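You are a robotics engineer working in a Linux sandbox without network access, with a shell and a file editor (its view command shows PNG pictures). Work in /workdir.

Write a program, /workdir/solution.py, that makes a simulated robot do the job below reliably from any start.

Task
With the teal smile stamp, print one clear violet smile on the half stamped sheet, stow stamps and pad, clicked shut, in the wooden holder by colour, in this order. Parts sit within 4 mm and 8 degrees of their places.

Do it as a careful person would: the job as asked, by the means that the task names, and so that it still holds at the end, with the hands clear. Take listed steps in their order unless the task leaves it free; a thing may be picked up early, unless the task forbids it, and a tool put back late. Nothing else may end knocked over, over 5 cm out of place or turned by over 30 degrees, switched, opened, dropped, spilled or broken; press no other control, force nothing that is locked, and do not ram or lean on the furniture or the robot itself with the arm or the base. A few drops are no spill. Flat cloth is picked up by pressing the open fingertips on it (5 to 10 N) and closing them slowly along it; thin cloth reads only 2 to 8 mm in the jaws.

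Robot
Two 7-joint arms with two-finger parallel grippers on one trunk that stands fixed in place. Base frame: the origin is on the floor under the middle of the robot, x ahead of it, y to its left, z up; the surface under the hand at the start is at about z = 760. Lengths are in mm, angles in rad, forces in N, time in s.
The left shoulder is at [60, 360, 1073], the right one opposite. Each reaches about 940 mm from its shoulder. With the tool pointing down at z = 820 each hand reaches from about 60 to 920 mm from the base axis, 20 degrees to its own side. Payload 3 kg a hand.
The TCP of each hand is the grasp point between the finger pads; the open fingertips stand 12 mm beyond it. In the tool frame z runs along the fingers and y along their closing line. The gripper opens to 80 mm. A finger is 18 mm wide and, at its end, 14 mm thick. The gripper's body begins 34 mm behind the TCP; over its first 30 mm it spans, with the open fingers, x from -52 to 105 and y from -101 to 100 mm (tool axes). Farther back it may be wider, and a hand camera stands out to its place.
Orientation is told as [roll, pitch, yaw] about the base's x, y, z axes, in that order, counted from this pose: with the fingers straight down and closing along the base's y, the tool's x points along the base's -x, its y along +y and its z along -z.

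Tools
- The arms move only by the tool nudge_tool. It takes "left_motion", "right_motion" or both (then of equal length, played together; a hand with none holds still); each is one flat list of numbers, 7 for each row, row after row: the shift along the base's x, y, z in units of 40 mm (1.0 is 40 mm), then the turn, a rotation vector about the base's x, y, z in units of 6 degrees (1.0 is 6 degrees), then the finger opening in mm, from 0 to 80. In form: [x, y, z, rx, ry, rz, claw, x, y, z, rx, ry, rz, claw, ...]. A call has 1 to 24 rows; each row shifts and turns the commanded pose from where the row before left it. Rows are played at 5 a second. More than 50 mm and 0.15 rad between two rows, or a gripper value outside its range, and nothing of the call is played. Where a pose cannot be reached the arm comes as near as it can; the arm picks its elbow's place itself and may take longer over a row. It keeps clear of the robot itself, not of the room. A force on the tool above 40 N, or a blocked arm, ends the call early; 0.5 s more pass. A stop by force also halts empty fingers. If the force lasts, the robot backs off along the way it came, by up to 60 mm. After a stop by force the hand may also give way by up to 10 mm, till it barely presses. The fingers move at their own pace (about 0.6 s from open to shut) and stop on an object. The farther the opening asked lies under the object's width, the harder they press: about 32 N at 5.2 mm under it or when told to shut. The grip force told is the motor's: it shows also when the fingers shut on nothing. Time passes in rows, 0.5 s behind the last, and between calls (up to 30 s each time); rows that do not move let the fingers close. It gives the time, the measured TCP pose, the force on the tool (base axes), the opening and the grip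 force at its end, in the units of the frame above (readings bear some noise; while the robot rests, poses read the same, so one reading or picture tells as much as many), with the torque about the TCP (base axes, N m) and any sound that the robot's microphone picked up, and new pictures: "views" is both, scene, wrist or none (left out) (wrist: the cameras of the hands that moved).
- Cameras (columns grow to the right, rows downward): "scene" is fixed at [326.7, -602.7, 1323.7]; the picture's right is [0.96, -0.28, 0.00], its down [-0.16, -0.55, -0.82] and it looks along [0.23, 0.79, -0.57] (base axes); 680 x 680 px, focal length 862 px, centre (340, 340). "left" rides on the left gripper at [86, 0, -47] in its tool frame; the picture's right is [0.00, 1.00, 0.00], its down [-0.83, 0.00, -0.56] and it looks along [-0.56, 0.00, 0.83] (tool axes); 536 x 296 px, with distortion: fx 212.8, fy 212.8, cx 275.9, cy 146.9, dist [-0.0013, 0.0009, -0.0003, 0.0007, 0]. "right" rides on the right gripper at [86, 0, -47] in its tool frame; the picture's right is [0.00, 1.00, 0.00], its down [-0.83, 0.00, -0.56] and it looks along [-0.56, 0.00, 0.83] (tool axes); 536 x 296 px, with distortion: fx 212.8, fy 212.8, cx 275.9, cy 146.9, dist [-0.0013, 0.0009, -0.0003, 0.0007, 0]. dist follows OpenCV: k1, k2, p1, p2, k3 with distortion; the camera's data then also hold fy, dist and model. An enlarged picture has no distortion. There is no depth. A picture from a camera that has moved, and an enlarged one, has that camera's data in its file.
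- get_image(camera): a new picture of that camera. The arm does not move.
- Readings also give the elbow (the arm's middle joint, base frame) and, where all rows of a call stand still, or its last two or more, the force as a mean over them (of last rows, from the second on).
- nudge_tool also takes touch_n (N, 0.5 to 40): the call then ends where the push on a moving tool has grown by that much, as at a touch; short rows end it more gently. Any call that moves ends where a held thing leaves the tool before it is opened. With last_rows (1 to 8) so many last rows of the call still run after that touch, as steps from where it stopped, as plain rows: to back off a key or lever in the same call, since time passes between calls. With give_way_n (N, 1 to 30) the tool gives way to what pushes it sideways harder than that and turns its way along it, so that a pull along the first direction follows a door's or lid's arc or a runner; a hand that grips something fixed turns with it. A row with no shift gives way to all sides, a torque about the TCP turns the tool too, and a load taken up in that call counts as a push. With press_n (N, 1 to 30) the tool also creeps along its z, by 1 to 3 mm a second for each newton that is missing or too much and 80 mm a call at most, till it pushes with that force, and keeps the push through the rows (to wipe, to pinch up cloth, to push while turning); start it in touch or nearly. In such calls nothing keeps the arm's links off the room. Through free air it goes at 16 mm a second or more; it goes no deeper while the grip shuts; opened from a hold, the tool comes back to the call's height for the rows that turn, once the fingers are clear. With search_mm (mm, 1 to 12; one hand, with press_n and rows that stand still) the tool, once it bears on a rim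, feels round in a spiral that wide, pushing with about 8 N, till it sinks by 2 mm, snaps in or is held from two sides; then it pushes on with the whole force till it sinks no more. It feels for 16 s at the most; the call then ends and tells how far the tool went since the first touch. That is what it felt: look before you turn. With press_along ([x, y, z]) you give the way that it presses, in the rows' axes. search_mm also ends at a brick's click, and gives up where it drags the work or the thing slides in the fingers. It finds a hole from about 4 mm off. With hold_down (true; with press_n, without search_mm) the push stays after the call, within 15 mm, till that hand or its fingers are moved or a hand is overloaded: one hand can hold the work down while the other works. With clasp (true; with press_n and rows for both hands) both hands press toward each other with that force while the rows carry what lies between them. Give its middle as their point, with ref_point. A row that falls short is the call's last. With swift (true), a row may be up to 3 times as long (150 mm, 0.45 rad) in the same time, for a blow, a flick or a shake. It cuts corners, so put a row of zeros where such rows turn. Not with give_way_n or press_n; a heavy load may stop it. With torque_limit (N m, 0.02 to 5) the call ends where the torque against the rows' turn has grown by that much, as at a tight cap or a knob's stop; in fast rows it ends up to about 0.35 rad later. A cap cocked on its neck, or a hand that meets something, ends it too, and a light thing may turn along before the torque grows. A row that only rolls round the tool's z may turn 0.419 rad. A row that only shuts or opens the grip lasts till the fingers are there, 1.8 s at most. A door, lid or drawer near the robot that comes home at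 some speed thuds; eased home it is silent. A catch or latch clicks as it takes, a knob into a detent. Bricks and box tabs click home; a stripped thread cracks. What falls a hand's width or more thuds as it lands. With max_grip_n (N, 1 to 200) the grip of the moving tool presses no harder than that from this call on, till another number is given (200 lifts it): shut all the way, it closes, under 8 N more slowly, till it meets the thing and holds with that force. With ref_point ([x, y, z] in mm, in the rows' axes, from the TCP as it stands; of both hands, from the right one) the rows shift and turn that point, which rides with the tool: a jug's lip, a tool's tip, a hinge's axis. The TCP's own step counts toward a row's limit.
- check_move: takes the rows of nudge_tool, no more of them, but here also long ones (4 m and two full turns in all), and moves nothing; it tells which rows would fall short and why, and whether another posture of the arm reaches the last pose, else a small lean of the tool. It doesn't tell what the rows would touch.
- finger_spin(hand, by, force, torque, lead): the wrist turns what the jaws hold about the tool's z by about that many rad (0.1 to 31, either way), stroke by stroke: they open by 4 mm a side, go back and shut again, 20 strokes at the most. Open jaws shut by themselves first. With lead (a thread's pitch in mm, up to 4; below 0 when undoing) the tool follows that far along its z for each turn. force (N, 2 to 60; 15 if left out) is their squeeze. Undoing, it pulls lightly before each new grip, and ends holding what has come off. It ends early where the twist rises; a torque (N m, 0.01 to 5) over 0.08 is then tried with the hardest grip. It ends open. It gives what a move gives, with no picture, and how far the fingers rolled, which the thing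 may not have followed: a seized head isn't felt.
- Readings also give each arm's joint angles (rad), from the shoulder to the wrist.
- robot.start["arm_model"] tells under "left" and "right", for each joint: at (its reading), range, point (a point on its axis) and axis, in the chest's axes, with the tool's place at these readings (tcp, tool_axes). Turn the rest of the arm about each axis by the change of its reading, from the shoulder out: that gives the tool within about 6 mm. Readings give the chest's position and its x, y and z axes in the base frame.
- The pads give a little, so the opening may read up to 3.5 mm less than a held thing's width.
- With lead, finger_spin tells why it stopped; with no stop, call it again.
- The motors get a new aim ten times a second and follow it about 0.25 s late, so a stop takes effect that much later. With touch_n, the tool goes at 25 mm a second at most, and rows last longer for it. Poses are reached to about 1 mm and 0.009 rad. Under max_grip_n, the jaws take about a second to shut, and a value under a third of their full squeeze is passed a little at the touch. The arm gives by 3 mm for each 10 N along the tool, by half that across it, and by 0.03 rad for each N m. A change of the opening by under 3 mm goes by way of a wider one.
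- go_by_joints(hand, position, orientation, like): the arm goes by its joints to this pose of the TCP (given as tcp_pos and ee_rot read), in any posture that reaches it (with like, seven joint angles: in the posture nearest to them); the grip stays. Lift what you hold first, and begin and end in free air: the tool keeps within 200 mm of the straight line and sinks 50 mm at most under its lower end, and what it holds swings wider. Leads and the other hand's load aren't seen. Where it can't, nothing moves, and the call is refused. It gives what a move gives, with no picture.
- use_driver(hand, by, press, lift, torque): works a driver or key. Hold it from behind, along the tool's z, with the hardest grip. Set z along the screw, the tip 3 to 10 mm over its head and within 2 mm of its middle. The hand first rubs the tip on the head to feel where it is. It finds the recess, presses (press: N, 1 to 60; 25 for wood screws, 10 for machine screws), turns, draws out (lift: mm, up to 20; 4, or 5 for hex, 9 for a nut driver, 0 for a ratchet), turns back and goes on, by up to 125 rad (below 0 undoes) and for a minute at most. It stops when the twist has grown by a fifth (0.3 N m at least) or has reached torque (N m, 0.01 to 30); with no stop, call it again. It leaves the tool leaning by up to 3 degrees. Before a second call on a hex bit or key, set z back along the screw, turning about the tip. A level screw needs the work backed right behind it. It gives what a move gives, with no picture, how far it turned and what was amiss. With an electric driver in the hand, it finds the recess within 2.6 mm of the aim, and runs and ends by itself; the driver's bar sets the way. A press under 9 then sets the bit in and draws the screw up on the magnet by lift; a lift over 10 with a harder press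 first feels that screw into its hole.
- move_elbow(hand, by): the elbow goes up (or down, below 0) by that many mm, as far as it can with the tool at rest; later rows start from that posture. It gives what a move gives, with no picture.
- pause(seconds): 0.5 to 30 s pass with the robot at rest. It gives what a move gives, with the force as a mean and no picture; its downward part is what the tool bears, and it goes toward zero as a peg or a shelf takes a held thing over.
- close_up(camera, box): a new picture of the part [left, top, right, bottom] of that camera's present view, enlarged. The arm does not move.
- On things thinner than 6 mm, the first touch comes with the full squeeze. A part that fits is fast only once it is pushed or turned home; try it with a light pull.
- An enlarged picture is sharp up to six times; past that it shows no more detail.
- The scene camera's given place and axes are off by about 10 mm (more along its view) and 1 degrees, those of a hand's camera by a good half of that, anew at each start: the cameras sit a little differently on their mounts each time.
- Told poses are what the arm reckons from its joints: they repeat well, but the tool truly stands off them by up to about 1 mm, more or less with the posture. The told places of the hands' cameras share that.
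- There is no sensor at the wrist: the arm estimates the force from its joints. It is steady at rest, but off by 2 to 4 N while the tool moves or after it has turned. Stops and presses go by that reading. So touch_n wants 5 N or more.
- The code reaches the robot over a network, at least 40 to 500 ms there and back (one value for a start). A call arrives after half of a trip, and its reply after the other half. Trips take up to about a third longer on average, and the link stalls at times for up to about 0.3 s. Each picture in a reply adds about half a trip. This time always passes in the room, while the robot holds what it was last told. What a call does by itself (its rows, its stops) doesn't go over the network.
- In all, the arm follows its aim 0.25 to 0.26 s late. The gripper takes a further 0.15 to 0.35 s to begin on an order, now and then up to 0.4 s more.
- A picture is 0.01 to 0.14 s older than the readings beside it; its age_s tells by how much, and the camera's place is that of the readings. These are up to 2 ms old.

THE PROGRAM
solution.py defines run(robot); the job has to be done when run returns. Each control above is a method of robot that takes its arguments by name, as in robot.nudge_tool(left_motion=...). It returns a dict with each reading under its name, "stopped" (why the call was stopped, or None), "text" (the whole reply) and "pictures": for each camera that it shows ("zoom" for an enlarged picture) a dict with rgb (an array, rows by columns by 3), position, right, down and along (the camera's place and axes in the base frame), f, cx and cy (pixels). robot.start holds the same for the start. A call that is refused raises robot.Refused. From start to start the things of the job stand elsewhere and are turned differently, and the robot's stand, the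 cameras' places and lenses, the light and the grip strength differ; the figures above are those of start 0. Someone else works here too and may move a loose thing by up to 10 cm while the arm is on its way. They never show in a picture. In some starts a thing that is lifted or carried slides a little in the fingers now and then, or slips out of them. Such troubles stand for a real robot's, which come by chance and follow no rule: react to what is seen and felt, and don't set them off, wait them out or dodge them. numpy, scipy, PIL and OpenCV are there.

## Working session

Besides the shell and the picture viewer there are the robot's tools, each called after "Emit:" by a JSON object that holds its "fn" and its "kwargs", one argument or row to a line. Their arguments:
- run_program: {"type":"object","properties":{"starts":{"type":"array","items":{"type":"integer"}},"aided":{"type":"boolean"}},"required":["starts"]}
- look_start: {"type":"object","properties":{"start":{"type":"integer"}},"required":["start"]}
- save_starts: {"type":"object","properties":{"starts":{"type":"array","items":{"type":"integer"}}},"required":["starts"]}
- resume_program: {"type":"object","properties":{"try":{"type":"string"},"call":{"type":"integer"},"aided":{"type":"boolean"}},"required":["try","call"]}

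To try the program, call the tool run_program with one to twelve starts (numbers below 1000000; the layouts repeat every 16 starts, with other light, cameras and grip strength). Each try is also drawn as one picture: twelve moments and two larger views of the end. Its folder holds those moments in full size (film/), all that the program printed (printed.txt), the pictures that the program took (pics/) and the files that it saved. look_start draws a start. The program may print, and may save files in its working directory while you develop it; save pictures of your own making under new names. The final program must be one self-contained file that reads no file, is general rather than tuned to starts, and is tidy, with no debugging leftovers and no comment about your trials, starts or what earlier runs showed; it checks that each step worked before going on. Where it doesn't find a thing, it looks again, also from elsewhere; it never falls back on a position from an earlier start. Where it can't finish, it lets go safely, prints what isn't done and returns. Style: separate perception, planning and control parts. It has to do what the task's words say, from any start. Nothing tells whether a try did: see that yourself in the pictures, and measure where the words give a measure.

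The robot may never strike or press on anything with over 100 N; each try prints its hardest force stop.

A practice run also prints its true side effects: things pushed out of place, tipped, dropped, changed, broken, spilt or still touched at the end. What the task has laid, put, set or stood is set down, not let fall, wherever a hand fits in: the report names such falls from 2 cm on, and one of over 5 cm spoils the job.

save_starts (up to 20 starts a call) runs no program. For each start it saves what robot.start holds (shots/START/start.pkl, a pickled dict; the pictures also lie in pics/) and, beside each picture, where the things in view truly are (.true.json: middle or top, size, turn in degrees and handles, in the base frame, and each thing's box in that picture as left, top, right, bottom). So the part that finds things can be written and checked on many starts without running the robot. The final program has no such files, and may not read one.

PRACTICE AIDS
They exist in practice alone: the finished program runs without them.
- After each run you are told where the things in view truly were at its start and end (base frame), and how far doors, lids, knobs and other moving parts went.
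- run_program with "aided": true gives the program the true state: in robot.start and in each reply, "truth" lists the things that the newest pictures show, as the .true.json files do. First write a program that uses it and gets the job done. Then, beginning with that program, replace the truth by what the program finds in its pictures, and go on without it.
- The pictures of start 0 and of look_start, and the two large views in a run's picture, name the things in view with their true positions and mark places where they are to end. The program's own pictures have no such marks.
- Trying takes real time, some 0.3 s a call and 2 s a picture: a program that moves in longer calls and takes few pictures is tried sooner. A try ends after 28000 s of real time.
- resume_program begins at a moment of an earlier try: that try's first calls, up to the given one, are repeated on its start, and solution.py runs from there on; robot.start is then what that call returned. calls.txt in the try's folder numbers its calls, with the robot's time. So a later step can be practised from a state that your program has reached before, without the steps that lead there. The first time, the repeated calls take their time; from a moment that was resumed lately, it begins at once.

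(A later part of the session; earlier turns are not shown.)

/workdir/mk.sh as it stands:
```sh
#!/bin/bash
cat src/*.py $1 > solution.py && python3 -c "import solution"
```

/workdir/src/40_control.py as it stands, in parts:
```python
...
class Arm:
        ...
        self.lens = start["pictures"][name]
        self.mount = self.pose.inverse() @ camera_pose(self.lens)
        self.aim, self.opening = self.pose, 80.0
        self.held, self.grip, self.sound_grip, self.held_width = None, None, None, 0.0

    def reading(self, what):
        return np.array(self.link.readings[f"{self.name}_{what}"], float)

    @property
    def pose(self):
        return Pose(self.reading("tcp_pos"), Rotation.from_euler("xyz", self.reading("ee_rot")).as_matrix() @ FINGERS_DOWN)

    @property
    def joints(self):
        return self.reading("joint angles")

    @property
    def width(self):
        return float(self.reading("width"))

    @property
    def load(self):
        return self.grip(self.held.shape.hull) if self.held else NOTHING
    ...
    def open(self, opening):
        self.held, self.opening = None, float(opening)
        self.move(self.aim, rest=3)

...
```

```bash
cd /workdir && cat src/20_view.py src/25_things.py
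```

```text
# ======================================================================================
# Perception: pictures and the fitting of shapes to them
# ======================================================================================

Fit = namedtuple("Fit", "pose support seen")

# For each paint: its range of redness, of blueness, and its least brightness against the picture's median.
PAINTS = {"teal": ((-9, -0.24), (-0.6, 0.6), 0.1), "pink": ((0.12, 1.3), (-0.33, 0.4), 0.15),
          "cream": ((-0.13, 0.11), (-0.33, 0.2), 0.35), "violet": ((0.12, 9), (0.42, 9), 0.08),
          "white": ((-0.13, 0.15), (-0.04, 0.42), 0.7), "paper": ((-0.13, 0.5), (-0.04, 1.2), 0.45),
          "wood": ((-0.2, 0.15), (-9, -0.2), 0.5)}


def camera_pose(picture):
    """The pose that a picture tells for its camera."""
    axes = np.array([picture["right"], picture["down"], picture["along"]]).T
    return Pose(picture["position"], Rotation.from_matrix(axes).as_matrix())


class View:
    """A picture without distortion, with the pose of its camera (x right, y down, z along)."""

    def __init__(self, picture, pose):
        self.pose, self.f = pose, picture["f"]
        self.centre = np.array([picture["cx"], picture["cy"]]) - 0.5
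        self.rgb = np.ascontiguousarray(picture["rgb"], np.uint8)
        if picture.get("dist") is not None:
            ideal = np.array([[self.f, 0, self.centre[0]], [0, self.f, self.centre[1]], [0, 0, 1]])
            real = ideal.copy()
            real[1, 1] = picture["fy"]
            self.rgb = cv2.undistort(self.rgb, real, np.array(picture["dist"], float), None, ideal)
        self.size = np.array(self.rgb.shape[1::-1])
        level = max(float(np.median(self.rgb)), 10.0)
        self.tones = cv2.GaussianBlur(self.rgb.astype(np.float32) / level, (0, 0), 0.8)
        self.free = np.ones(self.rgb.shape[:2], np.uint8)
        self.free[:3] = self.free[-3:] = self.free[:, :3] = self.free[:, -3:] = 0
        self._edge_maps, self._paints = {}, {}

    def project(self, points):
        local = (np.asarray(points) - self.pose.p) @ self.pose.R
        return local[..., :2] / np.maximum(local[..., 2:], 1.0) * self.f + self.centre

    def onto(self, pixels, z):
        """Where the rays through these pixels meet the level z."""
        flat = (np.asarray(pixels, float) - self.centre) / self.f
        rays = np.concatenate([flat, np.ones_like(flat[..., :1])], -1) @ self.pose.R.T
        return self.pose.p + rays * (z - self.pose.p[2]) / np.minimum(rays[..., 2:], -1e-3)

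    def scale(self, point):
        """Pixels for each mm at this point."""
        return self.f / max((point - self.pose.p) @ self.pose.R[:, 2], 20.0)

    def outline(self, points):
        return cv2.convexHull(np.clip(self.project(points), -5000, 5000).round().astype(np.int32))

    def hide(self, points):
        """Mark the part of the picture that the hull of these points covers as unusable."""
        outline = self.outline(points)
        cv2.fillConvexPoly(self.free, outline, 0)
        cv2.polylines(self.free, [outline], True, 0, 5)

    def without(self, hulls):
        """A copy of this view in which these hulls are hidden."""
        view = copy.copy(self)
        view.free, view._edge_maps = self.free.copy(), {}
        for hull in hulls:
            view.hide(hull)
        return view

    @staticmethod
    def sample(image, pixels, how=cv2.INTER_LINEAR):
        pixels = np.clip(pixels, -9, 9999).astype(np.float32)
        return cv2.remap(image, pixels if pixels.ndim == 3 else pixels[None], None, how)

    def shows(self, points):
        if not len(points):
            return np.zeros(0, bool)
        ahead = (points - self.pose.p) @ self.pose.R[:, 2] > 1
        return ahead & (self.sample(self.free, self.project(points), cv2.INTER_NEAREST).reshape(ahead.shape) > 0)

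    def paint(self, name):
        """For each pixel, from 0 to 1: how well it matches this paint."""
        if name not in self._paints:
            red, green, blue = np.log(np.moveaxis(self.tones, 2, 0) + 0.04)
            blueness = blue - green
            redness = red - green + 0.06 + 0.55 * blueness
            reds, blues, dimmest = PAINTS[name]
            inside = np.min([redness - reds[0], reds[1] - redness, blueness - blues[0], blues[1] - blueness,
                             self.tones.mean(2) - dimmest], axis=0)
            self._paints[name] = np.clip(0.5 + inside / 0.08, 0, 1).astype(np.float32)
        return self._paints[name]

    def trace(self, shape, pose):
        """The shape's usable edge points in its own frame, their pixels and normals, and their share of all."""
        points, ways = shape.edges(pose.inverse()(self.pose.p))
        keep = self.shows(pose(points))
        pixels = self.project(pose(points[keep]))
        along = unit(self.project(pose(points[keep] + 0.1 * ways[keep])) - pixels)
        return points[keep], pixels, along[:, ::-1] * [1, -1], keep.sum() / max(len(keep), 1)

    def edge_maps(self, shrink):
        """Edge strength from 0 to 1 for eight directions of the normal, in the shrunk picture."""
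        if shrink not in self._edge_maps:
            small = cv2.resize(self.tones, None, fx=1 / shrink, fy=1 / shrink, interpolation=cv2.INTER_AREA)
            light = cv2.GaussianBlur(small.mean(2), (0, 0), 2)[..., None] + 0.25
            gx, gy = (cv2.Sobel(small, cv2.CV_32F, *order) / (8 * light) for order in ((1, 0), (0, 1)))
            slopes = [np.linalg.norm(gx * np.cos(a) + gy * np.sin(a), axis=2) for a in np.arange(8) * np.pi / 8]
            slopes = np.maximum(np.array(slopes) - np.roll(slopes, 4, 0), 0) * cv2.resize(self.free, small.shape[1::-1])
            self._edge_maps[shrink] = (slopes ** 2 / (slopes ** 2 + 0.03 ** 2)).astype(np.float32)
        return self._edge_maps[shrink]

    def nearest_edges(self, pixels, normals, reach):
        """For each point: how far along its normal the likeliest edge lies, and that edge's strength."""
        step = 0.5
        offsets = np.arange(-int(reach / step) - 3, int(reach / step) + 4) * step
        lines = pixels[:, None] + offsets[:, None] * normals[:, None]
        aside = (normals[:, ::-1] * [1, -1])[:, None]
        left, middle, right = (self.sample(self.tones, lines + k * aside) for k in (-1.5, 0, 1.5))
        tones = (left + middle + right) / 3
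        slope = np.linalg.norm(tones[:, 4:] - tones[:, :-4], axis=2) / 2
        across = np.linalg.norm(right - left, axis=2)[:, 3:-3] / 3
        before, peak, after = slope[:, :-2], slope[:, 1:-1], slope[:, 2:]
        contrast = np.maximum(peak - across, 0) / (tones[:, 3:-3].mean(2) + 0.25)
        strength = contrast ** 2 / (contrast ** 2 + 0.025 ** 2) * ((peak >= before) & (peak > after))
        offsets = offsets[3:-3]
        appeal = strength * np.sqrt(peak) * np.exp(-0.5 * (offsets / reach) ** 2)
        best = (np.arange(len(pixels)), appeal.argmax(1))
        bend = np.minimum(before[best] - 2 * peak[best] + after[best], -1e-6)
        return offsets[best[1]] + step * np.clip(0.5 * (before[best] - after[best]) / bend, -1, 1), strength[best]


def best_shift(view, shape, pose, reach):
    """The shift in pixels, within reach mm, that lays the shape's edges best on the picture's; and its score."""
    _, pixels, normals, _ = view.trace(shape, pose)
    if len(pixels) < 12:
        return np.zeros(2), 0.0
    scale = view.scale(pose.p)
    shrink = int(np.clip(round(scale / 2.5), 1, 4))
    span = int(reach * scale / shrink) + 1
    maps = np.pad(view.edge_maps(shrink), ((0, 0), (span, span + 2), (span, span + 2)))
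    ways = np.round(np.arctan2(normals[:, 1], normals[:, 0]) * 8 / np.pi).astype(int) % 8
    total = np.zeros((2 * span + 1, 2 * span + 1), np.float32)
    for way, (u, v) in zip(ways, np.round((pixels + 0.5) / shrink - 0.5).astype(int)):
        total += maps[way, v:v + 2 * span + 1, u:u + 2 * span + 1]
    row, column = np.unravel_index(total.argmax(), total.shape)
    return (np.array([column, row]) - span) * float(shrink), total.max() / len(pixels)


def slide_to_edges(view, shape, poses, reach):
    """Slide each pose, at its own level, to where it fits best. Gives scores and poses, the best first."""
    slid = []
    for pose in poses:
        (shift, score), middle = best_shift(view, shape, pose, reach), pose(shape.middle)
        slid.append((score, pose.shifted(view.onto(view.project(middle) + shift, middle[2]) - middle)))
    return sorted(slid, key=lambda entry: -entry[0])


def backing(view, shape, pose):
    """The share of the shape's edges that the picture shows near their place; larger things get more leeway."""
    _, pixels, normals, seen = view.trace(shape, pose)
    if len(pixels) < 6 or seen < 0.25:
        return 0.0
    window = max((0.3 + 0.014 * shape.foot_radius) * view.scale(pose.p), 1.5)
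    offset, strength = view.nearest_edges(pixels, normals, window)
    return ((strength > 0.3) & (np.abs(offset) < window)).mean()


def fit_shape(views, shape, pose, freedom, reaches=(1.5, 1.0, 0.6, 0.4)):
    """Refine a pose on the pictures' edges. freedom: how far it may be off, along and about x, y, z."""
    prior, freedom = pose, np.array(freedom, float)
    support = seen = 0.0
    for reach in reaches:
        marks = []
        for view in views:
            points, pixels, normals, share = view.trace(shape, pose)
            if len(points) >= 6:
                window = max(reach * view.scale(pose.p), 1.5)
                offset, strength = view.nearest_edges(pixels, normals, window)
                marks.append((view, points, pixels + offset[:, None] * normals, normals, strength, window, share))
        if not marks:
            return Fit(pose, 0.0, 0.0)
        for _ in range(4):
            rows = [np.diag(1 / freedom)]
            misses = [np.r_[prior.p - pose.p, turn_between(pose.R, prior.R)] / freedom]
            hits = []
            for view, points, targets, normals, strength, window, _ in marks:
                placed = pose(points)
                pixels = view.project(placed)
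                miss = ((targets - pixels) * normals).sum(1)
                push = np.stack([((view.project(placed + 0.01 * e) - pixels) * normals).sum(1) for e in np.eye(3)], 1)
                weight = np.sqrt(strength / (1 + (miss / max(0.3 * window, 0.5)) ** 2))
                rows.append(100 * np.hstack([push, np.cross(placed - pose.p, push)]) * weight[:, None])
                misses.append(miss * weight)
                hits.append((strength > 0.3) & (np.abs(miss) < max(0.3 * view.scale(pose.p), 0.8)))
            change = np.linalg.lstsq(np.vstack(rows), np.concatenate(misses), rcond=None)[0]
            pose = Pose(pose.p + change[:3], turn(change[3:]) @ pose.R)
        support, seen = np.concatenate(hits).mean(), max(mark[-1] for mark in marks)
    return Fit(pose, support, seen)


def find_mount(pictures, told, opening):
    """Where a hand's camera truly sits in the tool frame, from close-ups of the two open fingers."""
    fingers = finger_lines(opening)
    views = [View(picture, told) for picture in pictures]
    fits = []
    for depth in (-9, -3, 3, 9):
        guess = Pose(depth * told.R[:, 2])
        tips, rays = [], []
        for view, side in zip(views, (-1, 1)):
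            tips.append(np.array([4, side * (opening / 2 + 7), -2]))
            pixel = view.project(guess(tips[-1])) + best_shift(view, fingers, guess, 16)[0]
            rays.append(np.append((pixel - view.centre) / view.f, 1))
        gap = rays[1] - rays[0]
        middle = told(np.mean(rays, 0) * np.linalg.norm(tips[1] - tips[0]) / np.linalg.norm(gap))
        R = turn(np.arctan2(gap[1], gap[0]) * told.R[:, 2])
        guess = Pose(middle - R @ np.mean(tips, 0), R)
        fits.append(fit_shape(views, fingers, guess, [9, 9, 9, 0.03, 0.03, 0.03], (1.0, 0.7, 0.4, 0.25, 0.2)))
    best = max(fits, key=lambda fit: fit.support)
    return best.pose.inverse() @ told, best.support



# ======================================================================================
# Perception: the things of the job and the search for them
# ======================================================================================

# marks: (paint, points) that show this paint; border: points beside the thing that do not show the first paint;
# symmetry: the turn about the upright after which it looks nearly the same, 0 for a round thing;
# cue: two sets of points that look alike only when the thing is taken the right way round.
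Looks = namedtuple("Looks", "shape marks border symmetry cue", defaults=[None])

SURE, LIKELY, PLAUSIBLE = 0.8, 0.64, 0.5


def stamp_looks(colour, shape):
    body = np.vstack([circle(9, 10), circle(3, 22, 3), circle(3, 32, 3)])
    return Looks(shape, [(colour, body)], circle(19, 10), 0)


def cover_looks(colour):
    return Looks(COVER, [(colour, circle(9.5, 4))], circle(18, 4), 0)


def box_looks(shape, paint, x, y, middle, cue=None):
    return Looks(shape, [(paint, rectangle(x - 5, y - 5, middle).points)], rectangle(x + 5, y + 5, middle).points, np.pi, cue)


LID_LOOKS = box_looks(LID, "white", 47, 29, 11 * UP,
                      [grid(both_ways(49.5), [y - 1, y, y + 1], [1.2, 2.4]) for y in (-26, -20)])
PAD_LOOKS = box_looks(PAD, "violet", 48, 32, 7 * UP,
                      [grid(np.linspace(-38, 38, 30), [y - 0.7, y, y + 0.7], [FELT_TOP]) for y in (25.2, 20.5)])
SHUT_PAD_LOOKS = box_looks(SHUT_PAD, "white", 47, 29, LID_SEAT(11 * UP))
SHEET_LOOKS = Looks(SHEET, [("paper", rectangle(141, 98, 0, 50).points)], rectangle(156, 112, 0, 50).points, np.pi)
HOLDER_LOOKS = Looks(HOLDER, [("violet", FRAME(grid(np.linspace(-52, 52, 7), both_ways(36), [4])))]
                     + [(colour, ring(circle(16.6, 6))) for colour, ring in RINGS.items()],
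                     FRAME(rectangle(36, 20, 4 * UP).points), 2 * np.pi)


class Thing:
    """A thing of the job: how it looks and where it was last seen. Riders are things that sit on it."""

    def __init__(self, name, looks, pose=None):
        self.name, self.looks, self.shape = name, looks, looks.shape
        self.pose, self.lost_at, self.riders = pose, None, {}

    def put(self, pose):
        self.pose, self.lost_at = pose, None
        for rider, offset in self.riders.items():
            rider.put(pose @ offset)

    def lose(self, place):
        self.pose, self.lost_at = None, np.array([*place[:2], TABLE_TOP])

    def rests(self):
        """How it may rest, against the table's top: once lost, it may lie on its side or on something else."""
        if self.lost_at is None or self.shape.foot_radius > 70:
            return [Pose()]
        ways = [Pose(), self.shape.tipped(LYING)] if self.shape.height > 2 * self.shape.foot_radius else [Pose()]
        return [way.raised(level) for level in (0, FELT_TOP, BOARD_TOP, BOARD_TOP + 6.5) for way in ways]


def level_grid(frame, xs, ys):
    return frame(grid(xs, ys, [0])).reshape(len(xs), len(ys), 3)


def find_corner(view):
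    """The table's front corner at the wall (x runs into the table, y into the wall), or None."""
    cells = level_grid(Pose([0, 0, TABLE_TOP]), np.arange(200, 900, 3), np.arange(-700, 900, 3))
    tone = view.sample(view.paint("wood") * view.tones[..., 1], view.project(cells)) * view.shows(cells)
    if (tone > 0.5).sum() < 500:
        return None
    wood = tone > 0.5 * np.median(tone[tone > 0.5])
    wood = cv2.morphologyEx(wood.astype(np.uint8), cv2.MORPH_OPEN, np.ones((7, 7), np.uint8))
    count, labels, stats, _ = cv2.connectedComponentsWithStats(wood)
    if count < 2:
        return None
    top = cells[labels == 1 + stats[1:, cv2.CC_STAT_AREA].argmax()]
    guesses = []
    for yaw in np.radians(np.arange(-25, 25.1, 0.5)):
        frame = Pose.flat(0, 0, TABLE_TOP, yaw)
        x, y, _ = frame.inverse()(top).T
        front, end = np.percentile(x, 0.3), np.percentile(y, 99.8)
        guesses.append(((x < front + 6).sum() + (y > end - 6).sum(), frame @ Pose([front, end, 0])))
    guess = max(guesses, key=lambda entry: entry[0])[1]
    fit = fit_shape([view], TABLE_CORNER, guess, [9, 9, 0.01, 1e-4, 1e-4, 0.03], (6, 4, 2))
    beyond = (grid([-20], np.arange(-400, 0, 20), [0]), grid(np.arange(0, 400, 20), [20], [0]))
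    both_edges = all(view.shows(fit.pose(points)).mean() > 0.35 for points in beyond)
    return fit.pose if both_edges and fit.support > 0.62 else None


def colour_match(view, looks, pose):
    """From 0 to 1: how well the picture shows the thing's colours where they belong at this pose."""
    shares = []
    for paint, points in looks.marks:
        points = pose(points)[view.shows(pose(points))]
        if len(points):
            shares.append(view.sample(view.paint(paint), view.project(points)).mean())
    return np.mean(shares) if shares else 0.0


def poses_by_colour(view, looks, corner, rest):
    """The poses on the table, best first, at which the picture shows the thing's colours."""
    cell, rim = 3.0, 66
    xs, ys = np.arange(0, TABLE_DEPTH, cell), np.arange(-900, 0, cell)
    maps = {}

    def share(paint, points):
        total = np.zeros((len(xs), len(ys)), np.float32)
        for i, j, k in np.round(points / cell).astype(int):
            if (paint, k) not in maps:
                cells = level_grid(corner.raised(k * cell), xs, ys)
                maps[paint, k] = np.pad(view.sample(view.paint(paint), view.project(cells)) * view.shows(cells), rim)
            total += maps[paint, k][rim + i:rim + i + len(xs), rim + j:rim + j + len(ys)]
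        return total / len(points)

    period = 2 * np.pi if rest.tilt > 0.1 else looks.symmetry
    turns = [Pose.flat(0, 0, 0, yaw) @ rest for yaw in np.arange(0, max(period, 0.01), 7 / looks.shape.radius)]
    scores = np.array([np.mean([share(paint, pose(points)) for paint, points in looks.marks], 0)
                       - 0.7 * share(looks.marks[0][0], pose(looks.border)) for pose in turns])
    scores = np.array([cv2.blur(score, (3, 3)) for score in scores])
    best, poses = scores.max(0), []
    while len(poses) < 6 and best.max() > 0.15:
        i, j = np.unravel_index(best.argmax(), best.shape)
        poses.append(corner @ turns[scores[:, i, j].argmax()].shifted([xs[i], ys[j], 0]))
        cv2.circle(best, (int(j), int(i)), int(max(20, 0.5 * looks.shape.radius) / cell), 0, -1)
    return poses


def poses_by_outline(view, looks, corner, rest):
    """The poses on the table, best first, at which the picture shows the outline of a small round thing."""
    tiles = corner(grid(np.arange(20, TABLE_DEPTH, 44), np.arange(-880, 0, 44), [0]))
    yaws = np.arange(0, 2 * np.pi, 0.63) if rest.tilt > 0.1 else [0]
    poses = [Pose.flat(*tile, yaw) @ rest for tile in tiles[view.shows(tiles)] for yaw in yaws]
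    return [pose for score, pose in slide_to_edges(view, looks.shape, poses, 24) if score > 0.22]


def promise(view, looks, pose):
    """A rough score for ranking the guesses from a wide picture."""
    return best_shift(view, looks.shape, pose, 6)[1] + colour_match(view, looks, pose)


def right_way_round(view, looks, pose):
    """The pose, or the pose turned by half a turn where the picture clearly shows the thing that way round."""
    if looks.cue is None:
        return pose
    ways = [pose, pose @ Pose.flat(0, 0, 0, np.pi)]
    unlike = []
    for way in ways:
        shown = view.shows(way(looks.cue[0])) & view.shows(way(looks.cue[1]))
        if shown.mean() < 0.3:
            return pose
        first, second = (np.log(view.sample(view.tones, view.project(way(points[shown])))[0] + 0.05).mean(0)
                         for points in looks.cue)
        change = first - second
        unlike.append(np.ptp(change) + 0.3 * abs(change.mean()))
    return ways[int(unlike[0] > 1.6 * unlike[1] + 0.04)]


def recognise(view, looks, guess, fallen=False):
    """The pose near the guess that fits a close-up best, and from 0 to 1 how well. A fallen thing may lie askew."""
    shape, lying = looks.shape, guess.tilt > 0.8
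    swing = 3.0 / shape.radius if looks.symmetry or lying else 0.0
    yaws = np.arange(0, 2 * np.pi, 0.14) if lying else np.unique(swing * np.linspace(-3, 3, 13))
    if fallen and looks.symmetry == np.pi:
        yaws = np.r_[yaws, yaws + np.pi]
    guesses = [guess.turned_about(guess(shape.middle), yaw * UP) for yaw in yaws]
    start = slide_to_edges(view, shape, guesses, 12 if lying else 7)[0][1]
    pose = fit_shape([view], shape, start, [6, 6, 0.01, 1e-4, 1e-4, swing + 1e-6]).pose
    score = backing(view, shape, pose)
    if score < SURE and (fallen or guess.tilt > 0.02) and (lying or looks.symmetry):
        askew = [start.turned_about(start(shape.middle), tip).raised(5) for tip in circle(0.15, 0, 4)]
        fits = [fit_shape([view], shape, way, [8, 8, 5, 0.15, 0.15, 0.15], (7, 5, 3, 2, 1.2, 0.7, 0.4)) for way in askew]
        best = max(fits, key=lambda fit: fit.support).pose
        if backing(view, shape, best) > SURE and -4 < best(shape.hull)[:, 2].min() - TABLE_TOP < 30:
            pose, score = best, SURE
    if colour_match(view, looks, pose) < 0.5:
        return pose, 0.0
    return right_way_round(view, looks, pose), score


def fit_in_hand(view, shape, grip, down, doubt):
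    """How a held thing sits in the fingers, from a close-up in the tool frame; None if that is not to be made out."""
    kept = fit_shape([view], shape, grip, [0.3, 0.05, 0.3, 1e-4, 1e-4, 1e-4], (1.0, 0.6, 0.4))
    if not doubt and backing(view, shape, kept.pose) > 0.7 and shape.displacement(grip, kept.pose) < 1.5:
        return grip
    slides = [grip.turned_about([0, 0, 8], [0, pitch, 0]).shifted(depth * down + [aside, 0, 0])
              for depth, aside, pitch in grid(np.arange(-2, 19, 2), [-2, 0, 2], np.linspace(-0.6, 0.6, 13))]
    slides.sort(key=lambda slide: -best_shift(view, shape, slide, 1.2)[1])
    fits = [fit_shape([view], shape, slide, [1, 0.1, 1, 0.005, 0.03, 0.002], (2, 1.2, 0.7, 0.4)) for slide in slides[:8]]
    best = max(fits, key=lambda fit: fit.support - 0.003 * shape.displacement(grip, fit.pose))
    if best.support < kept.support + 0.12 or shape.displacement(grip, best.pose) < 1.5:
        return grip if backing(view, shape, kept.pose) > PLAUSIBLE else None
    return best.pose if backing(view, shape, best.pose) > LIKELY else None


def ink_map(view, frame, xs, ys):
    """On a grid in this frame: how much bluer than the paper around it each cell is, and whether it is in view."""
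    cells = level_grid(frame, xs, ys)
    tones = np.log(view.sample(view.tones, view.project(cells)) + 0.05)
    shown = view.shows(cells)
    blueness = np.where(shown, np.maximum(tones[..., 2] - tones[..., 1], -0.1), 9).astype(np.float32)
    size = int(24 / (xs[1] - xs[0])) | 1
    paper = cv2.morphologyEx(cv2.medianBlur(blueness, 5), cv2.MORPH_OPEN, np.ones((size, size), np.uint8))
    return np.where(shown, blueness - paper, 0), shown


def blank_spots(view, sheet):
    """Places on the sheet, in its own frame and best first, that lie well away from ink and from its edges."""
    xs, ys = np.arange(-144, 145.0), np.arange(-100, 101.0)
    ink, shown = ink_map(view, sheet, xs, ys)
    blank = np.pad((shown & (cv2.blur(ink, (3, 3)) < 0.06)).astype(np.uint8), 1)
    room = cv2.distanceTransform(blank, cv2.DIST_L2, 5)[1:-1, 1:-1]
    merit = np.where(room > 20, cv2.GaussianBlur(room, (0, 0), 25), 0)[::8, ::8].ravel()
    order = np.argsort(-merit)
    return grid(xs[::8], ys[::8], [0])[order[merit[order] > 0]]


def is_blank(view, spot):
    """Whether what the picture shows around this spot is paper without ink."""
    steps = np.arange(-22, 22.1, 0.5)
    ink, shown = ink_map(view, Pose(spot), steps, steps)
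    paper = view.sample(view.paint("paper"), view.project(level_grid(Pose(spot), steps, steps)))
    return shown.any() and paper[shown].mean() > 0.6 and (ink[shown] > 0.12).mean() < 0.08


def inked_share(view, spot):
    """The greatest share of a stamp's foot near this spot that shows ink, or None if the spot is not in view."""
    steps = np.arange(-32, 32.1, 0.4)
    ink, shown = ink_map(view, Pose(spot), steps, steps)
    distance = np.hypot(steps[:, None], steps)
    foot = distance < 11
    shares = cv2.filter2D((ink > 0.1).astype(np.float32), -1, foot / foot.sum(), borderType=cv2.BORDER_CONSTANT)
    return shares[distance < 20].max() if shown[foot].mean() > 0.9 else None
```

```bash
cd /workdir && cat src/35_plan.py
```

```text
# ======================================================================================
# Planning: grips, postures and paths
# ======================================================================================

# A site is where a handled thing is to be picked or put: any of the goals will do, each at its price.
# The hand looks at the target first, comes loaded or empty, and needs room for the opening.
Site = namedtuple("Site", "target goals prices opening loaded")
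Visit = namedtuple("Visit", "cost goal hover look joints")
Hand = namedtuple("Hand", "arm body fingers load")

CARRY_HEIGHT = 56.0
NOTHING = np.zeros((0, 3))


def worry(gap, least, ample):
    """A cost that is 0 for an ample gap, 1 for the least allowed and endless below that."""
    return np.where(gap < least, np.inf, np.clip((ample - gap) / (ample - least), 0, 1) ** 2)


def stamp_grips():
    """Poses of a stamp in the tool frame, each with its price: upright is best, leaning reaches farther."""
    grips = []
    for degrees, height, depth in [(0, 29, 2), (-12, 29, 3), (12, 29, 3), (-22, 29, 3), (22, 30, 5), (-32, 29, 4),
                                   (32, 32, 9), (-40, 31, 9), (-50, 31, 7), (-60, 32, 8)]:
        R = tool_axes(0, np.radians(degrees))
        grips.append((abs(degrees) / 25 + depth / 10, Pose(height * UP - depth * R[:, 2], R).inverse()))
    return grips


def lying_grips(shape):
    """Poses in the tool frame of a stamp that is taken off its side; the tool leans so that it can stand it up."""
    lying, grips = shape.tipped(LYING), []
    for price, yaw, degrees in [(0, np.pi, 21), (1, np.pi, 16), (0.5, 0, -48), (1.5, 0, -43)]:
        lean = np.radians(degrees)
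        R, neck = tool_axes(yaw, lean), lying((shape.height - 12) * UP)
        depth = (2.5 + 12 * np.cos(lean) + 9 * abs(np.sin(lean)) - neck[2]) / np.cos(lean)
        grips.append((price, Pose(neck - depth * R[:, 2], R).inverse() @ lying))
    return grips


def pushing_grips():
    """The pose in the tool frame of a standing stamp that has the shut fingertips on its top."""
    return [(0, Pose((STAMP.height + 12.3) * UP, FINGERS_DOWN).inverse())]


def lid_grips(lid=Pose()):
    """Poses in the tool frame of a thing that is held across this lid, each with its price."""
    grips = []
    for degrees, along, yaw in itertools.product((0, -15, 15, -28, -40), (0, -20, 20), (0, np.pi)):
        lean = np.radians(degrees)
        tool = Pose([along, 0, 6.4 + 12 * np.cos(lean) + 8.5 * abs(np.sin(lean))], tool_axes(yaw, lean))
        grips.append((abs(degrees) / 10 + abs(along) / 8, (lid @ tool).inverse()))
    return grips


def turned(pose, symmetry):
    """The poses in which a thing with this symmetry fills the same place."""
    return [pose @ Pose.flat(0, 0, 0, yaw) for yaw in np.arange(0, 2 * np.pi - 0.01, symmetry or np.pi / 16)]


def aside_site(thing, spot, opening, tipped):
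    """A site for setting a held thing down for a while. A stamp may be let go a little tipped: it rights itself."""
    tips = np.radians([0, -10, 10, -16, 16, -21, 21, -25, 25] if tipped else [0])
    yaws = np.arange(0, 2 * np.pi - 0.01, np.pi / 10)
    goals = [Pose.flat(*spot, yaw) @ thing.shape.tipped(tip) for tip in tips for yaw in yaws]
    return Site(None, goals, np.repeat(50 * tips ** 2, len(yaws)), opening, True)


class Room:
    """What the arms have to keep clear of."""

    WALL_LEAD = 38.0

    def __init__(self, things):
        self.corner, self.things = None, things

    def others(self, spared=None):
        return [thing for thing in self.things if thing is not spared and thing.pose is not None]

    def wall_gap(self, points):
        x, y, _ = np.moveaxis(self.corner.inverse()(points), -1, 0)
        return np.minimum(corner_distance(np.stack([-self.WALL_LEAD - x, -y], -1)), TABLE_DEPTH + 10 - x)

    def table_gap(self, points, spared=None):
        """Distance from the table and from the things on it, exact up to 30 mm."""
        gap = points[..., 2] - TABLE_TOP
        for thing in self.others(spared):
            near = ((points - thing.pose.p) ** 2).sum(-1) < (thing.shape.radius + 30) ** 2
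            gap[near] = np.minimum(gap[near], thing.shape.gap(thing.pose.inverse()(points[near])))
        return gap

    def filled(self, points, spared):
        """Which of these points lie inside the table or inside a thing."""
        inside = [thing.shape.contains(thing.pose.inverse()(points)) for thing in self.others(spared)]
        return np.any([points[:, 2] < TABLE_TOP, *inside], axis=0)

    def can_rest(self, thing, pose):
        """Whether there is room for a thing at this pose, and something under it."""
        foot = pose(thing.looks.marks[0][1])
        foot[:, 2] = pose(thing.shape.hull)[:, 2].min()
        return self.filled(foot - 2 * UP, thing).mean() > 0.15 and self.filled(foot + 4.5 * UP, thing).mean() < 0.5

    def free_spots(self, thing, near):
        """Places on the bare table that have room for a thing: the roomy ones near these points first."""
        spots = self.corner(grid(np.arange(80, 440, 25), np.arange(-850, -100, 25), [0]))
        gaps = [other.shape.gap(other.pose.inverse()(spots + 4.5 * UP)) for other in self.others(thing)]
        cost = 3 * worry(np.min(gaps, 0) - thing.shape.foot_radius, 8, 50)
        cost += np.linalg.norm((spots[:, None] - near)[..., :2], axis=2).mean(1) / 100
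        return spots[np.argsort(cost)[:np.isfinite(cost).sum()]]


class Planner:
    """Chooses arms, grips, postures and paths. While one arm moves, the other is taken to be at rest."""

    SWIVELS = np.array([0, -0.4, 0.4, -0.9, 0.9])
    LOOK_SHIFTS = np.array([(0, 0, 0), (35, 0, 5), (-40, 0, 5), (60, 0, 40), (0, 0, 50), (-80, 0, 20),
                            (10, 95, 10), (10, -95, 10), (35, 0, 120)], float)
    REGRIP_PRICE = 12.0

    def __init__(self, chains, mounts, room):
        self.chains, self.mounts, self.room = chains, mounts, room
        self.rests = {arm: chain.solve(chain.shoulder + np.array([[230.0, 0, 15]]), FINGERS_DOWN[None], 0)[0][0]
                      for arm, chain in chains.items()}
        self.resting = {arm: chain.spheres(chain.forward(self.rests[arm][None]))[0] for arm, chain in chains.items()}
        self.random = np.random.default_rng(0)
        self.shunned = np.zeros((0, 7))

    def shun(self, joints):
        """From now on, prefer other postures to this one."""
        self.shunned = np.vstack([self.shunned, joints])

    def _dislike(self, q):
        return 2 * np.exp(-((q[:, None] - self.shunned) ** 2).sum(2) / 0.2).sum(1)

    def hand(self, arm, opening, load=NOTHING):
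        return Hand(arm, gripper_points(self.mounts[arm]), finger_points(opening), load)

    def tool_cost(self, hand, p, R, spared=None, floor=None):
        """For each tool pose: how near hand and load come to anything, or to a floor that they are to stay above."""
        cost = np.zeros(len(p))
        for points, least, ample in ((hand.body, 4, 22), (hand.fingers, 1, 12), (hand.load, 6, 18)):
            if len(points):
                placed = points @ R.transpose(0, 2, 1) + p[:, None]
                cost += 3 * worry(self.room.wall_gap(placed).min(1), 6, 40)
                cost += 2 * worry(self.room.table_gap(placed, spared).min(1), least, ample)
                if floor:
                    cost += worry(placed[..., 2].min(1) - floor, 0, 8)
        return cost

    def arm_cost(self, arm, q, posture):
        """For each posture: how near it comes to the joints' ends, to full stretch, to the room and the other arm."""
        chain = self.chains[arm]
        centres, radii = chain.spheres(posture), chain.sphere_radii
        other = next(spheres for name, spheres in self.resting.items() if name != arm)
        apart = np.linalg.norm(centres[:, ::2, None] - other[::2], axis=3).min((1, 2))
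        ends = np.minimum(q - chain.range[:, 0], chain.range[:, 1] - q).min(1)
        return (worry(ends, 0.1, 0.45) + 4 * worry(q[:, 3], 0.6, 1.2) + 2 * worry(apart, 140, 230)
                + 4 * worry((self.room.wall_gap(centres) - radii).min(1), 6, 55)
                + worry((centres[..., 2] - radii).min(1) - TABLE_TOP, 42, 75))

    def blind_view(self, hand):
        """An empty picture of the hand's camera in the tool frame, with what fingers and load cover marked."""
        view = View({"rgb": np.zeros((148, 268, 3)), "f": 110.0, "cx": 134.0, "cy": 74.0}, self.mounts[hand.arm])
        for points in (*np.split(hand.fingers, 2), hand.load):
            if len(points):
                view.hide(points)
        return view

    def _looks(self, hand, hovers, R, thing, target):
        """For each hovering pose, the two best places to look at the target from, and their costs."""
        ahead = np.cross(R[:, :, 1], UP)
        shifts = self.LOOK_SHIFTS @ np.stack([ahead, R[:, :, 1], 0 * ahead + UP], 1)
        every_R = np.repeat(R, shifts.shape[1], 0)
        cost = np.max([self.tool_cost(hand, (hovers[:, None] + part * shifts).reshape(-1, 3), every_R, thing)
                       for part in (0.5, 1)], 0).reshape(shifts.shape[:2])
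        cost += np.linalg.norm(self.LOOK_SHIFTS, axis=1) / 300
        looks = hovers[:, None] + shifts
        if target is not None:
            outline = target.pose(target.shape.edges(1000 * UP)[0])
            outline = outline[np.linspace(0, len(outline) - 1, 40).astype(int)]
            local = (outline - looks.reshape(-1, 1, 3)) @ every_R
            cost += 4 * (1 - self.blind_view(hand).shows(local).mean(1)).reshape(cost.shape)
        best = np.argsort(cost, axis=1)[:, :2]
        return np.take_along_axis(looks, best[..., None], 1), np.take_along_axis(cost, best, 1)

    def visit(self, arm, thing, grip, site):
        """The cheapest way for this arm and grip to look at a site and come down on it, or None."""
        tools = [goal @ grip.inverse() for goal in site.goals]
        p, R = np.array([tool.p for tool in tools]), np.array([tool.R for tool in tools])
        bare, loaded = self.hand(arm, site.opening), self.hand(arm, site.opening, grip(thing.shape.hull))
        cost = site.prices + np.max([self.tool_cost(bare, p + height * UP, R, thing) for height in (0, 15, 35)], 0)
        goals = np.flatnonzero(np.isfinite(cost))
        if not len(goals):
            return None
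        p, R, cost = p[goals], R[goals], cost[goals]
        lowest = (R[:, 2] @ np.vstack(loaded[1:]).T).min(1) + p[:, 2]
        hovers = p + np.outer(CARRY_HEIGHT + np.maximum(TABLE_TOP - lowest, 0), UP)
        looks, look_costs = self._looks(loaded if site.loaded else bare, hovers, R, thing, site.target)
        tool, look, swivel = grid(range(len(p)), range(2), range(len(self.SWIVELS))).astype(int).T
        chain, R = self.chains[arm], R[tool]
        cost = cost[tool] + look_costs[tool, look]
        q, posture, miss = chain.solve(p[tool], R, self.SWIVELS[swivel])
        strain = self.arm_cost(arm, q, posture) + worry(-miss, -0.3, -0.1)
        cost += 0.5 * q[:, 2] ** 2 + 0.2 * q[:, 4] ** 2 + 0.03 * np.abs(q[:, 6])
        for stop in (hovers[tool], looks[tool, look]):
            before = q
            q, posture, miss = chain.follow(q, stop, R, 5)
            leap = np.abs(q - before).max(1)
            strain = np.maximum(strain, self.arm_cost(arm, q, posture) + worry(-miss, -0.3, -0.1) + worry(-leap, -1, -0.6))
        cost += self._dislike(q)
        best = np.argmin(cost + strain)
        if not np.isfinite(cost[best] + strain[best]):
            return None
        return Visit(cost[best] + strain[best], goals[tool[best]], Pose(hovers[tool[best]], R[best]),
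                     Pose(looks[tool[best], look[best]], R[best]), q[best])

    def choose_grip(self, thing, grips, sites, busy=None):
        """The arm and grip that serve the sites best in their order, and how many they serve; or None."""
        best, least = None, np.inf
        for (price, grip), arm in itertools.product(sorted(grips, key=lambda entry: entry[0]), ("right", "left")):
            total, served = price + 0.5 * (arm != busy), 0
            while served < len(sites) and total < least:
                visit = self.visit(arm, thing, grip, sites[served])
                if visit is None:
                    total += self.REGRIP_PRICE * (len(sites) - served) if served else np.inf
                    break
                total, served = total + visit.cost, served + 1
            if total < least:
                best, least = (arm, grip, served), total
        return best

    def viewpoint(self, hand, spot, yaws, lean, distance):
        """Pose and joints for a look at a spot, with the first of these yaws that suits the arm; or None."""
        mount = self.mounts[hand.arm]
        rank, swivel, _ = grid(range(len(yaws)), self.SWIVELS, [0]).T
        R = np.array([tool_axes(yaws[int(k)], lean) for k in rank])
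        p = spot - R @ mount([0, 0, distance])
        q, posture, miss = self.chains[hand.arm].solve(p, R, swivel)
        cost = (self.arm_cost(hand.arm, q, posture) + worry(-miss, -0.3, -0.1) + 0.3 * rank + 0.5 * swivel ** 2
                + 3 * self.tool_cost(hand, p, R, floor=TABLE_TOP + CARRY_HEIGHT) + self._dislike(q))
        best = cost.argmin()
        return (Pose(p[best], R[best]), q[best]) if np.isfinite(cost[best]) else None

    def _route_costs(self, hand, routes):
        """Short routes with ample room are cheap; a load is to stay low and over the table."""
        parts = np.linspace(0, 1, 40 // routes.shape[1] + 8)[1:, None]
        q = (routes[:, :-1, None] + parts * np.diff(routes, axis=1)[:, :, None]).reshape(-1, 7)
        posture = self.chains[hand.arm].forward(q)
        cost = self.arm_cost(hand.arm, q, posture).reshape(len(routes), -1)
        open_still = np.repeat(np.isfinite(cost).all(1), cost.shape[1])
        cost.reshape(-1)[open_still] += self.tool_cost(hand, posture.p[open_still], posture.R[open_still],
                                                       floor=TABLE_TOP + STAMP.height + 4)
        if len(hand.load):
            inward, _, height = self.room.corner.inverse()(posture.p).T
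            cost += (np.clip((50 - inward) / 25, 0, 4) + np.clip((height - 120) / 60, 0, 3)).reshape(cost.shape)
        leaving = np.abs(q - routes[0, 0]).max(1).reshape(cost.shape) < 0.04
        cost[leaving] = np.minimum(cost[leaving], 4)
        length = np.linalg.norm(np.diff(posture.p.reshape(len(routes), -1, 3), axis=1), axis=2).sum(1)
        return cost.max(1) + cost.mean(1) + length / 500 + 0.15 * routes.shape[1]

    def route(self, hand, start, end):
        """The postures to pass, on straight lines of the joints, from start to end; or None."""
        chain = self.chains[hand.arm]
        lifts = np.array([25.0, 60.0, 130.0])

        def lifted(q):
            now = chain.forward(q[None])
            return chain.follow(np.tile(q, (len(lifts), 1)), now.p + np.outer(lifts, UP), now.R)[0]

        def between(count, spread):
            share = np.clip(self.random.random((count, 1)) + self.random.normal(0, 0.25, (count, 7)), 0, 1)
            return start + share * (end - start) + self.random.normal(0, spread, (count, 7))

        def candidates():
            yield np.zeros((1, 0, 7))
            yield np.vstack([lifted(start), lifted((start + end) / 2), lifted(end)])[:, None]
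            pairs = np.array(list(itertools.product(lifted(start), lifted(end))))
            yield pairs
            for spread in (0.15, 0.3, 0.3, 0.5, 0.5):
                yield between(60, spread)[:, None]
                yield np.stack([between(60, spread), between(60, spread)], 1)
                ends = pairs[self.random.integers(len(pairs), size=60)]
                yield np.stack([ends[:, 0], between(60, spread), ends[:, 1]], 1)

        best, least = None, np.inf
        at_ends = self._route_costs(hand, np.array([[start, start], [end, end]])).max()
        for effort, stops in enumerate(candidates()):
            routes = np.concatenate([np.tile(start, (len(stops), 1, 1)), stops, np.tile(end, (len(stops), 1, 1))], 1)
            costs = self._route_costs(hand, routes)
            if costs.min() < least:
                best, least = routes[costs.argmin(), 1:], costs.min()
            if least < min(at_ends, 8) + 1.2 + 0.5 * effort:
                break
        return best
```

```bash
cd /workdir && python3 - <<'E'
p='src/40_control.py'
s=open(p).read()
s=s.replace('''    @property
    def load(self):''','''    @property
    def grip_changed(self):
        """Whether the jaws tell that the held thing has moved since it was last seen in them."""
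        return self.held is not None and abs(self.width - self.held_width) > 0.7

    @property
    def load(self):''')
open(p,'w').write(s)
E
./mk.sh ex/dbg.py; cat mi.py
```

```text
from lib import *
def load(d): return pickle.load(open(glob.glob('/workdir/runs/'+d)[0]+'/fits.pkl','rb'))
def view(e):
    v=View(dict(rgb=e['rgb'],f=e['f'],cx=e['c'][0]+.5,cy=e['c'][1]+.5),Pose(*e['cam'])); v.free=np.unpackbits(e['free'])[:v.free.size].reshape(v.free.shape).copy(); return v
def im(e): return draw(view(e),globals()[e['shape']],Pose(*e['pose'])) if e['shape'] else e['rgb']
if __name__=='__main__':
    ims=[]
    for a in sys.argv[3:]:
        d,sel=a.split(':'); F=load(d)
        for q in sel.split(','): ims+=[(f"#{i} {e['tag']}",im(e)) for i,e in enumerate(F) if (q.isdigit() and i==int(q)) or (not q.isdigit() and q in e['tag'])]
    montage(ims,'v/z.png',int(sys.argv[1]),int(sys.argv[2]))
```

Emit:
{"fn": "run_program", "kwargs": {
  "starts": [1,12],
  "aided": true
}}

```text
start 1: the program ran to its end; ended at 347 s after 293 calls; force stops 0; side effects: none; picture: runs/041_start1/film.png
truly, at the start (base frame, mm): teal smile stamp middle [789.0, -122.0, 780.0], turned -82.0 degrees; half stamped sheet middle [723.0, -391.0, 760.0], its own corners [[563.0, -305.0, 760.0], [589.0, -514.0, 760.0], [884.0, -477.0, 760.0], [858.0, -269.0, 761.0]], 100% lying open; wooden stamp holder middle [762.0, 31.0, 774.0], turned -88.0 degrees; violet ink pad middle [658.0, -233.0, 766.0], turned -78.0 degrees; cover of the teal stamp middle [657.0, -111.0, 763.0], turned -172.0 degrees; cover of the pink stamp middle [630.0, -20.0, 763.0], turned 22.0 degrees; cover of the cream stamp middle [596.0, -127.0, 763.0], turned 77.0 degrees; lid of the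 violet ink pad middle [798.0, -207.0, 766.0], turned -108.0 degrees; pink wink stamp middle [705.0, -128.0, 780.0], turned 40.0 degrees; cream heart stamp middle [889.0, -113.0, 780.0], turned 9.0 degrees
truly, at the end (base frame, mm): teal smile stamp middle [717.0, -16.0, 802.0], turned 8.0 degrees; half stamped sheet middle [723.0, -391.0, 760.0], its own corners [[563.0, -305.0, 760.0], [589.0, -514.0, 760.0], [884.0, -477.0, 760.0], [858.0, -269.0, 761.0]], 100% lying open; wooden stamp holder middle [762.0, 31.0, 774.0], turned -88.0 degrees; violet ink pad middle [761.0, 65.0, 786.0], turned -89.0 degrees; cover of the teal stamp middle [717.0, -16.0, 783.0], turned -70.0 degrees; cover of the pink stamp middle [763.0, -14.0, 783.0], turned 12.0 degrees; cover of the cream stamp middle [809.0, -14.0, 783.0], turned -91.0 degrees; lid of the violet ink pad middle [761.0, 62.0, 790.0], turned -89.0 degrees; pink wink stamp middle [763.0, -14.0, 802.0], turned 41.0 degrees; cream heart stamp middle [809.0, -14.0, 802.0], turned 32.0 degrees
95 inked 0.39 | 347 cpu 21

start 12: the program ran to its end; ended at 386 s after 328 calls; force stops 0; side effects: none; picture: runs/041_start12/film.png
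truly, at the start (base frame, mm): teal smile stamp middle [732.0, 208.0, 780.0], turned 91.0 degrees; half stamped sheet middle [623.0, -91.0, 760.0], its own corners [[463.0, -5.0, 760.0], [489.0, -214.0, 760.0], [784.0, -177.0, 760.0], [758.0, 31.0, 761.0]], 100% lying open; wooden stamp holder middle [710.0, 343.0, 774.0], turned -148.0 degrees; violet ink pad middle [553.0, 96.0, 766.0], turned -98.0 degrees; cover of the teal stamp middle [528.0, 169.0, 763.0], turned -170.0 degrees; cover of the pink stamp middle [497.0, 273.0, 763.0], turned -142.0 degrees; cover of the cream stamp middle [552.0, 271.0, 763.0], turned 29.0 degrees; lid of the violet ink pad middle [723.0, 112.0, 766.0], turned -89.0 degrees; pink wink stamp middle [625.0, 195.0, 780.0], turned -13.0 degrees; cream heart stamp middle [880.0, 224.0, 780.0], turned 102.0 degrees
truly, at the end (base frame, mm): teal smile stamp middle [646.0, 357.0, 802.0], turned 167.0 degrees; half stamped sheet middle [623.0, -91.0, 760.0], its own corners [[463.0, -5.0, 760.0], [489.0, -214.0, 760.0], [784.0, -177.0, 760.0], [758.0, 31.0, 761.0]], 100% lying open; wooden stamp holder middle [710.0, 343.0, 774.0], turned -148.0 degrees; violet ink pad middle [739.0, 362.0, 786.0], turned 31.0 degrees; cover of the teal stamp middle [646.0, 357.0, 783.0], turned -81.0 degrees; cover of the pink stamp middle [671.0, 319.0, 783.0], turned -177.0 degrees; cover of the cream stamp middle [695.0, 280.0, 783.0], turned 28.0 degrees; lid of the violet ink pad middle [741.0, 363.0, 790.0], turned 31.0 degrees; pink wink stamp middle [671.0, 319.0, 802.0], turned -48.0 degrees; cream heart stamp middle [695.0, 280.0, 802.0], turned 89.0 degrees
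111 inked 0.41 | 297 !! STOP go_by_joints stopped (left hand): the held thing left the tool; the commanded pose is now the measured one | 300 shut the pad: the lid slipped out of the fingers | 386 cpu 24
```

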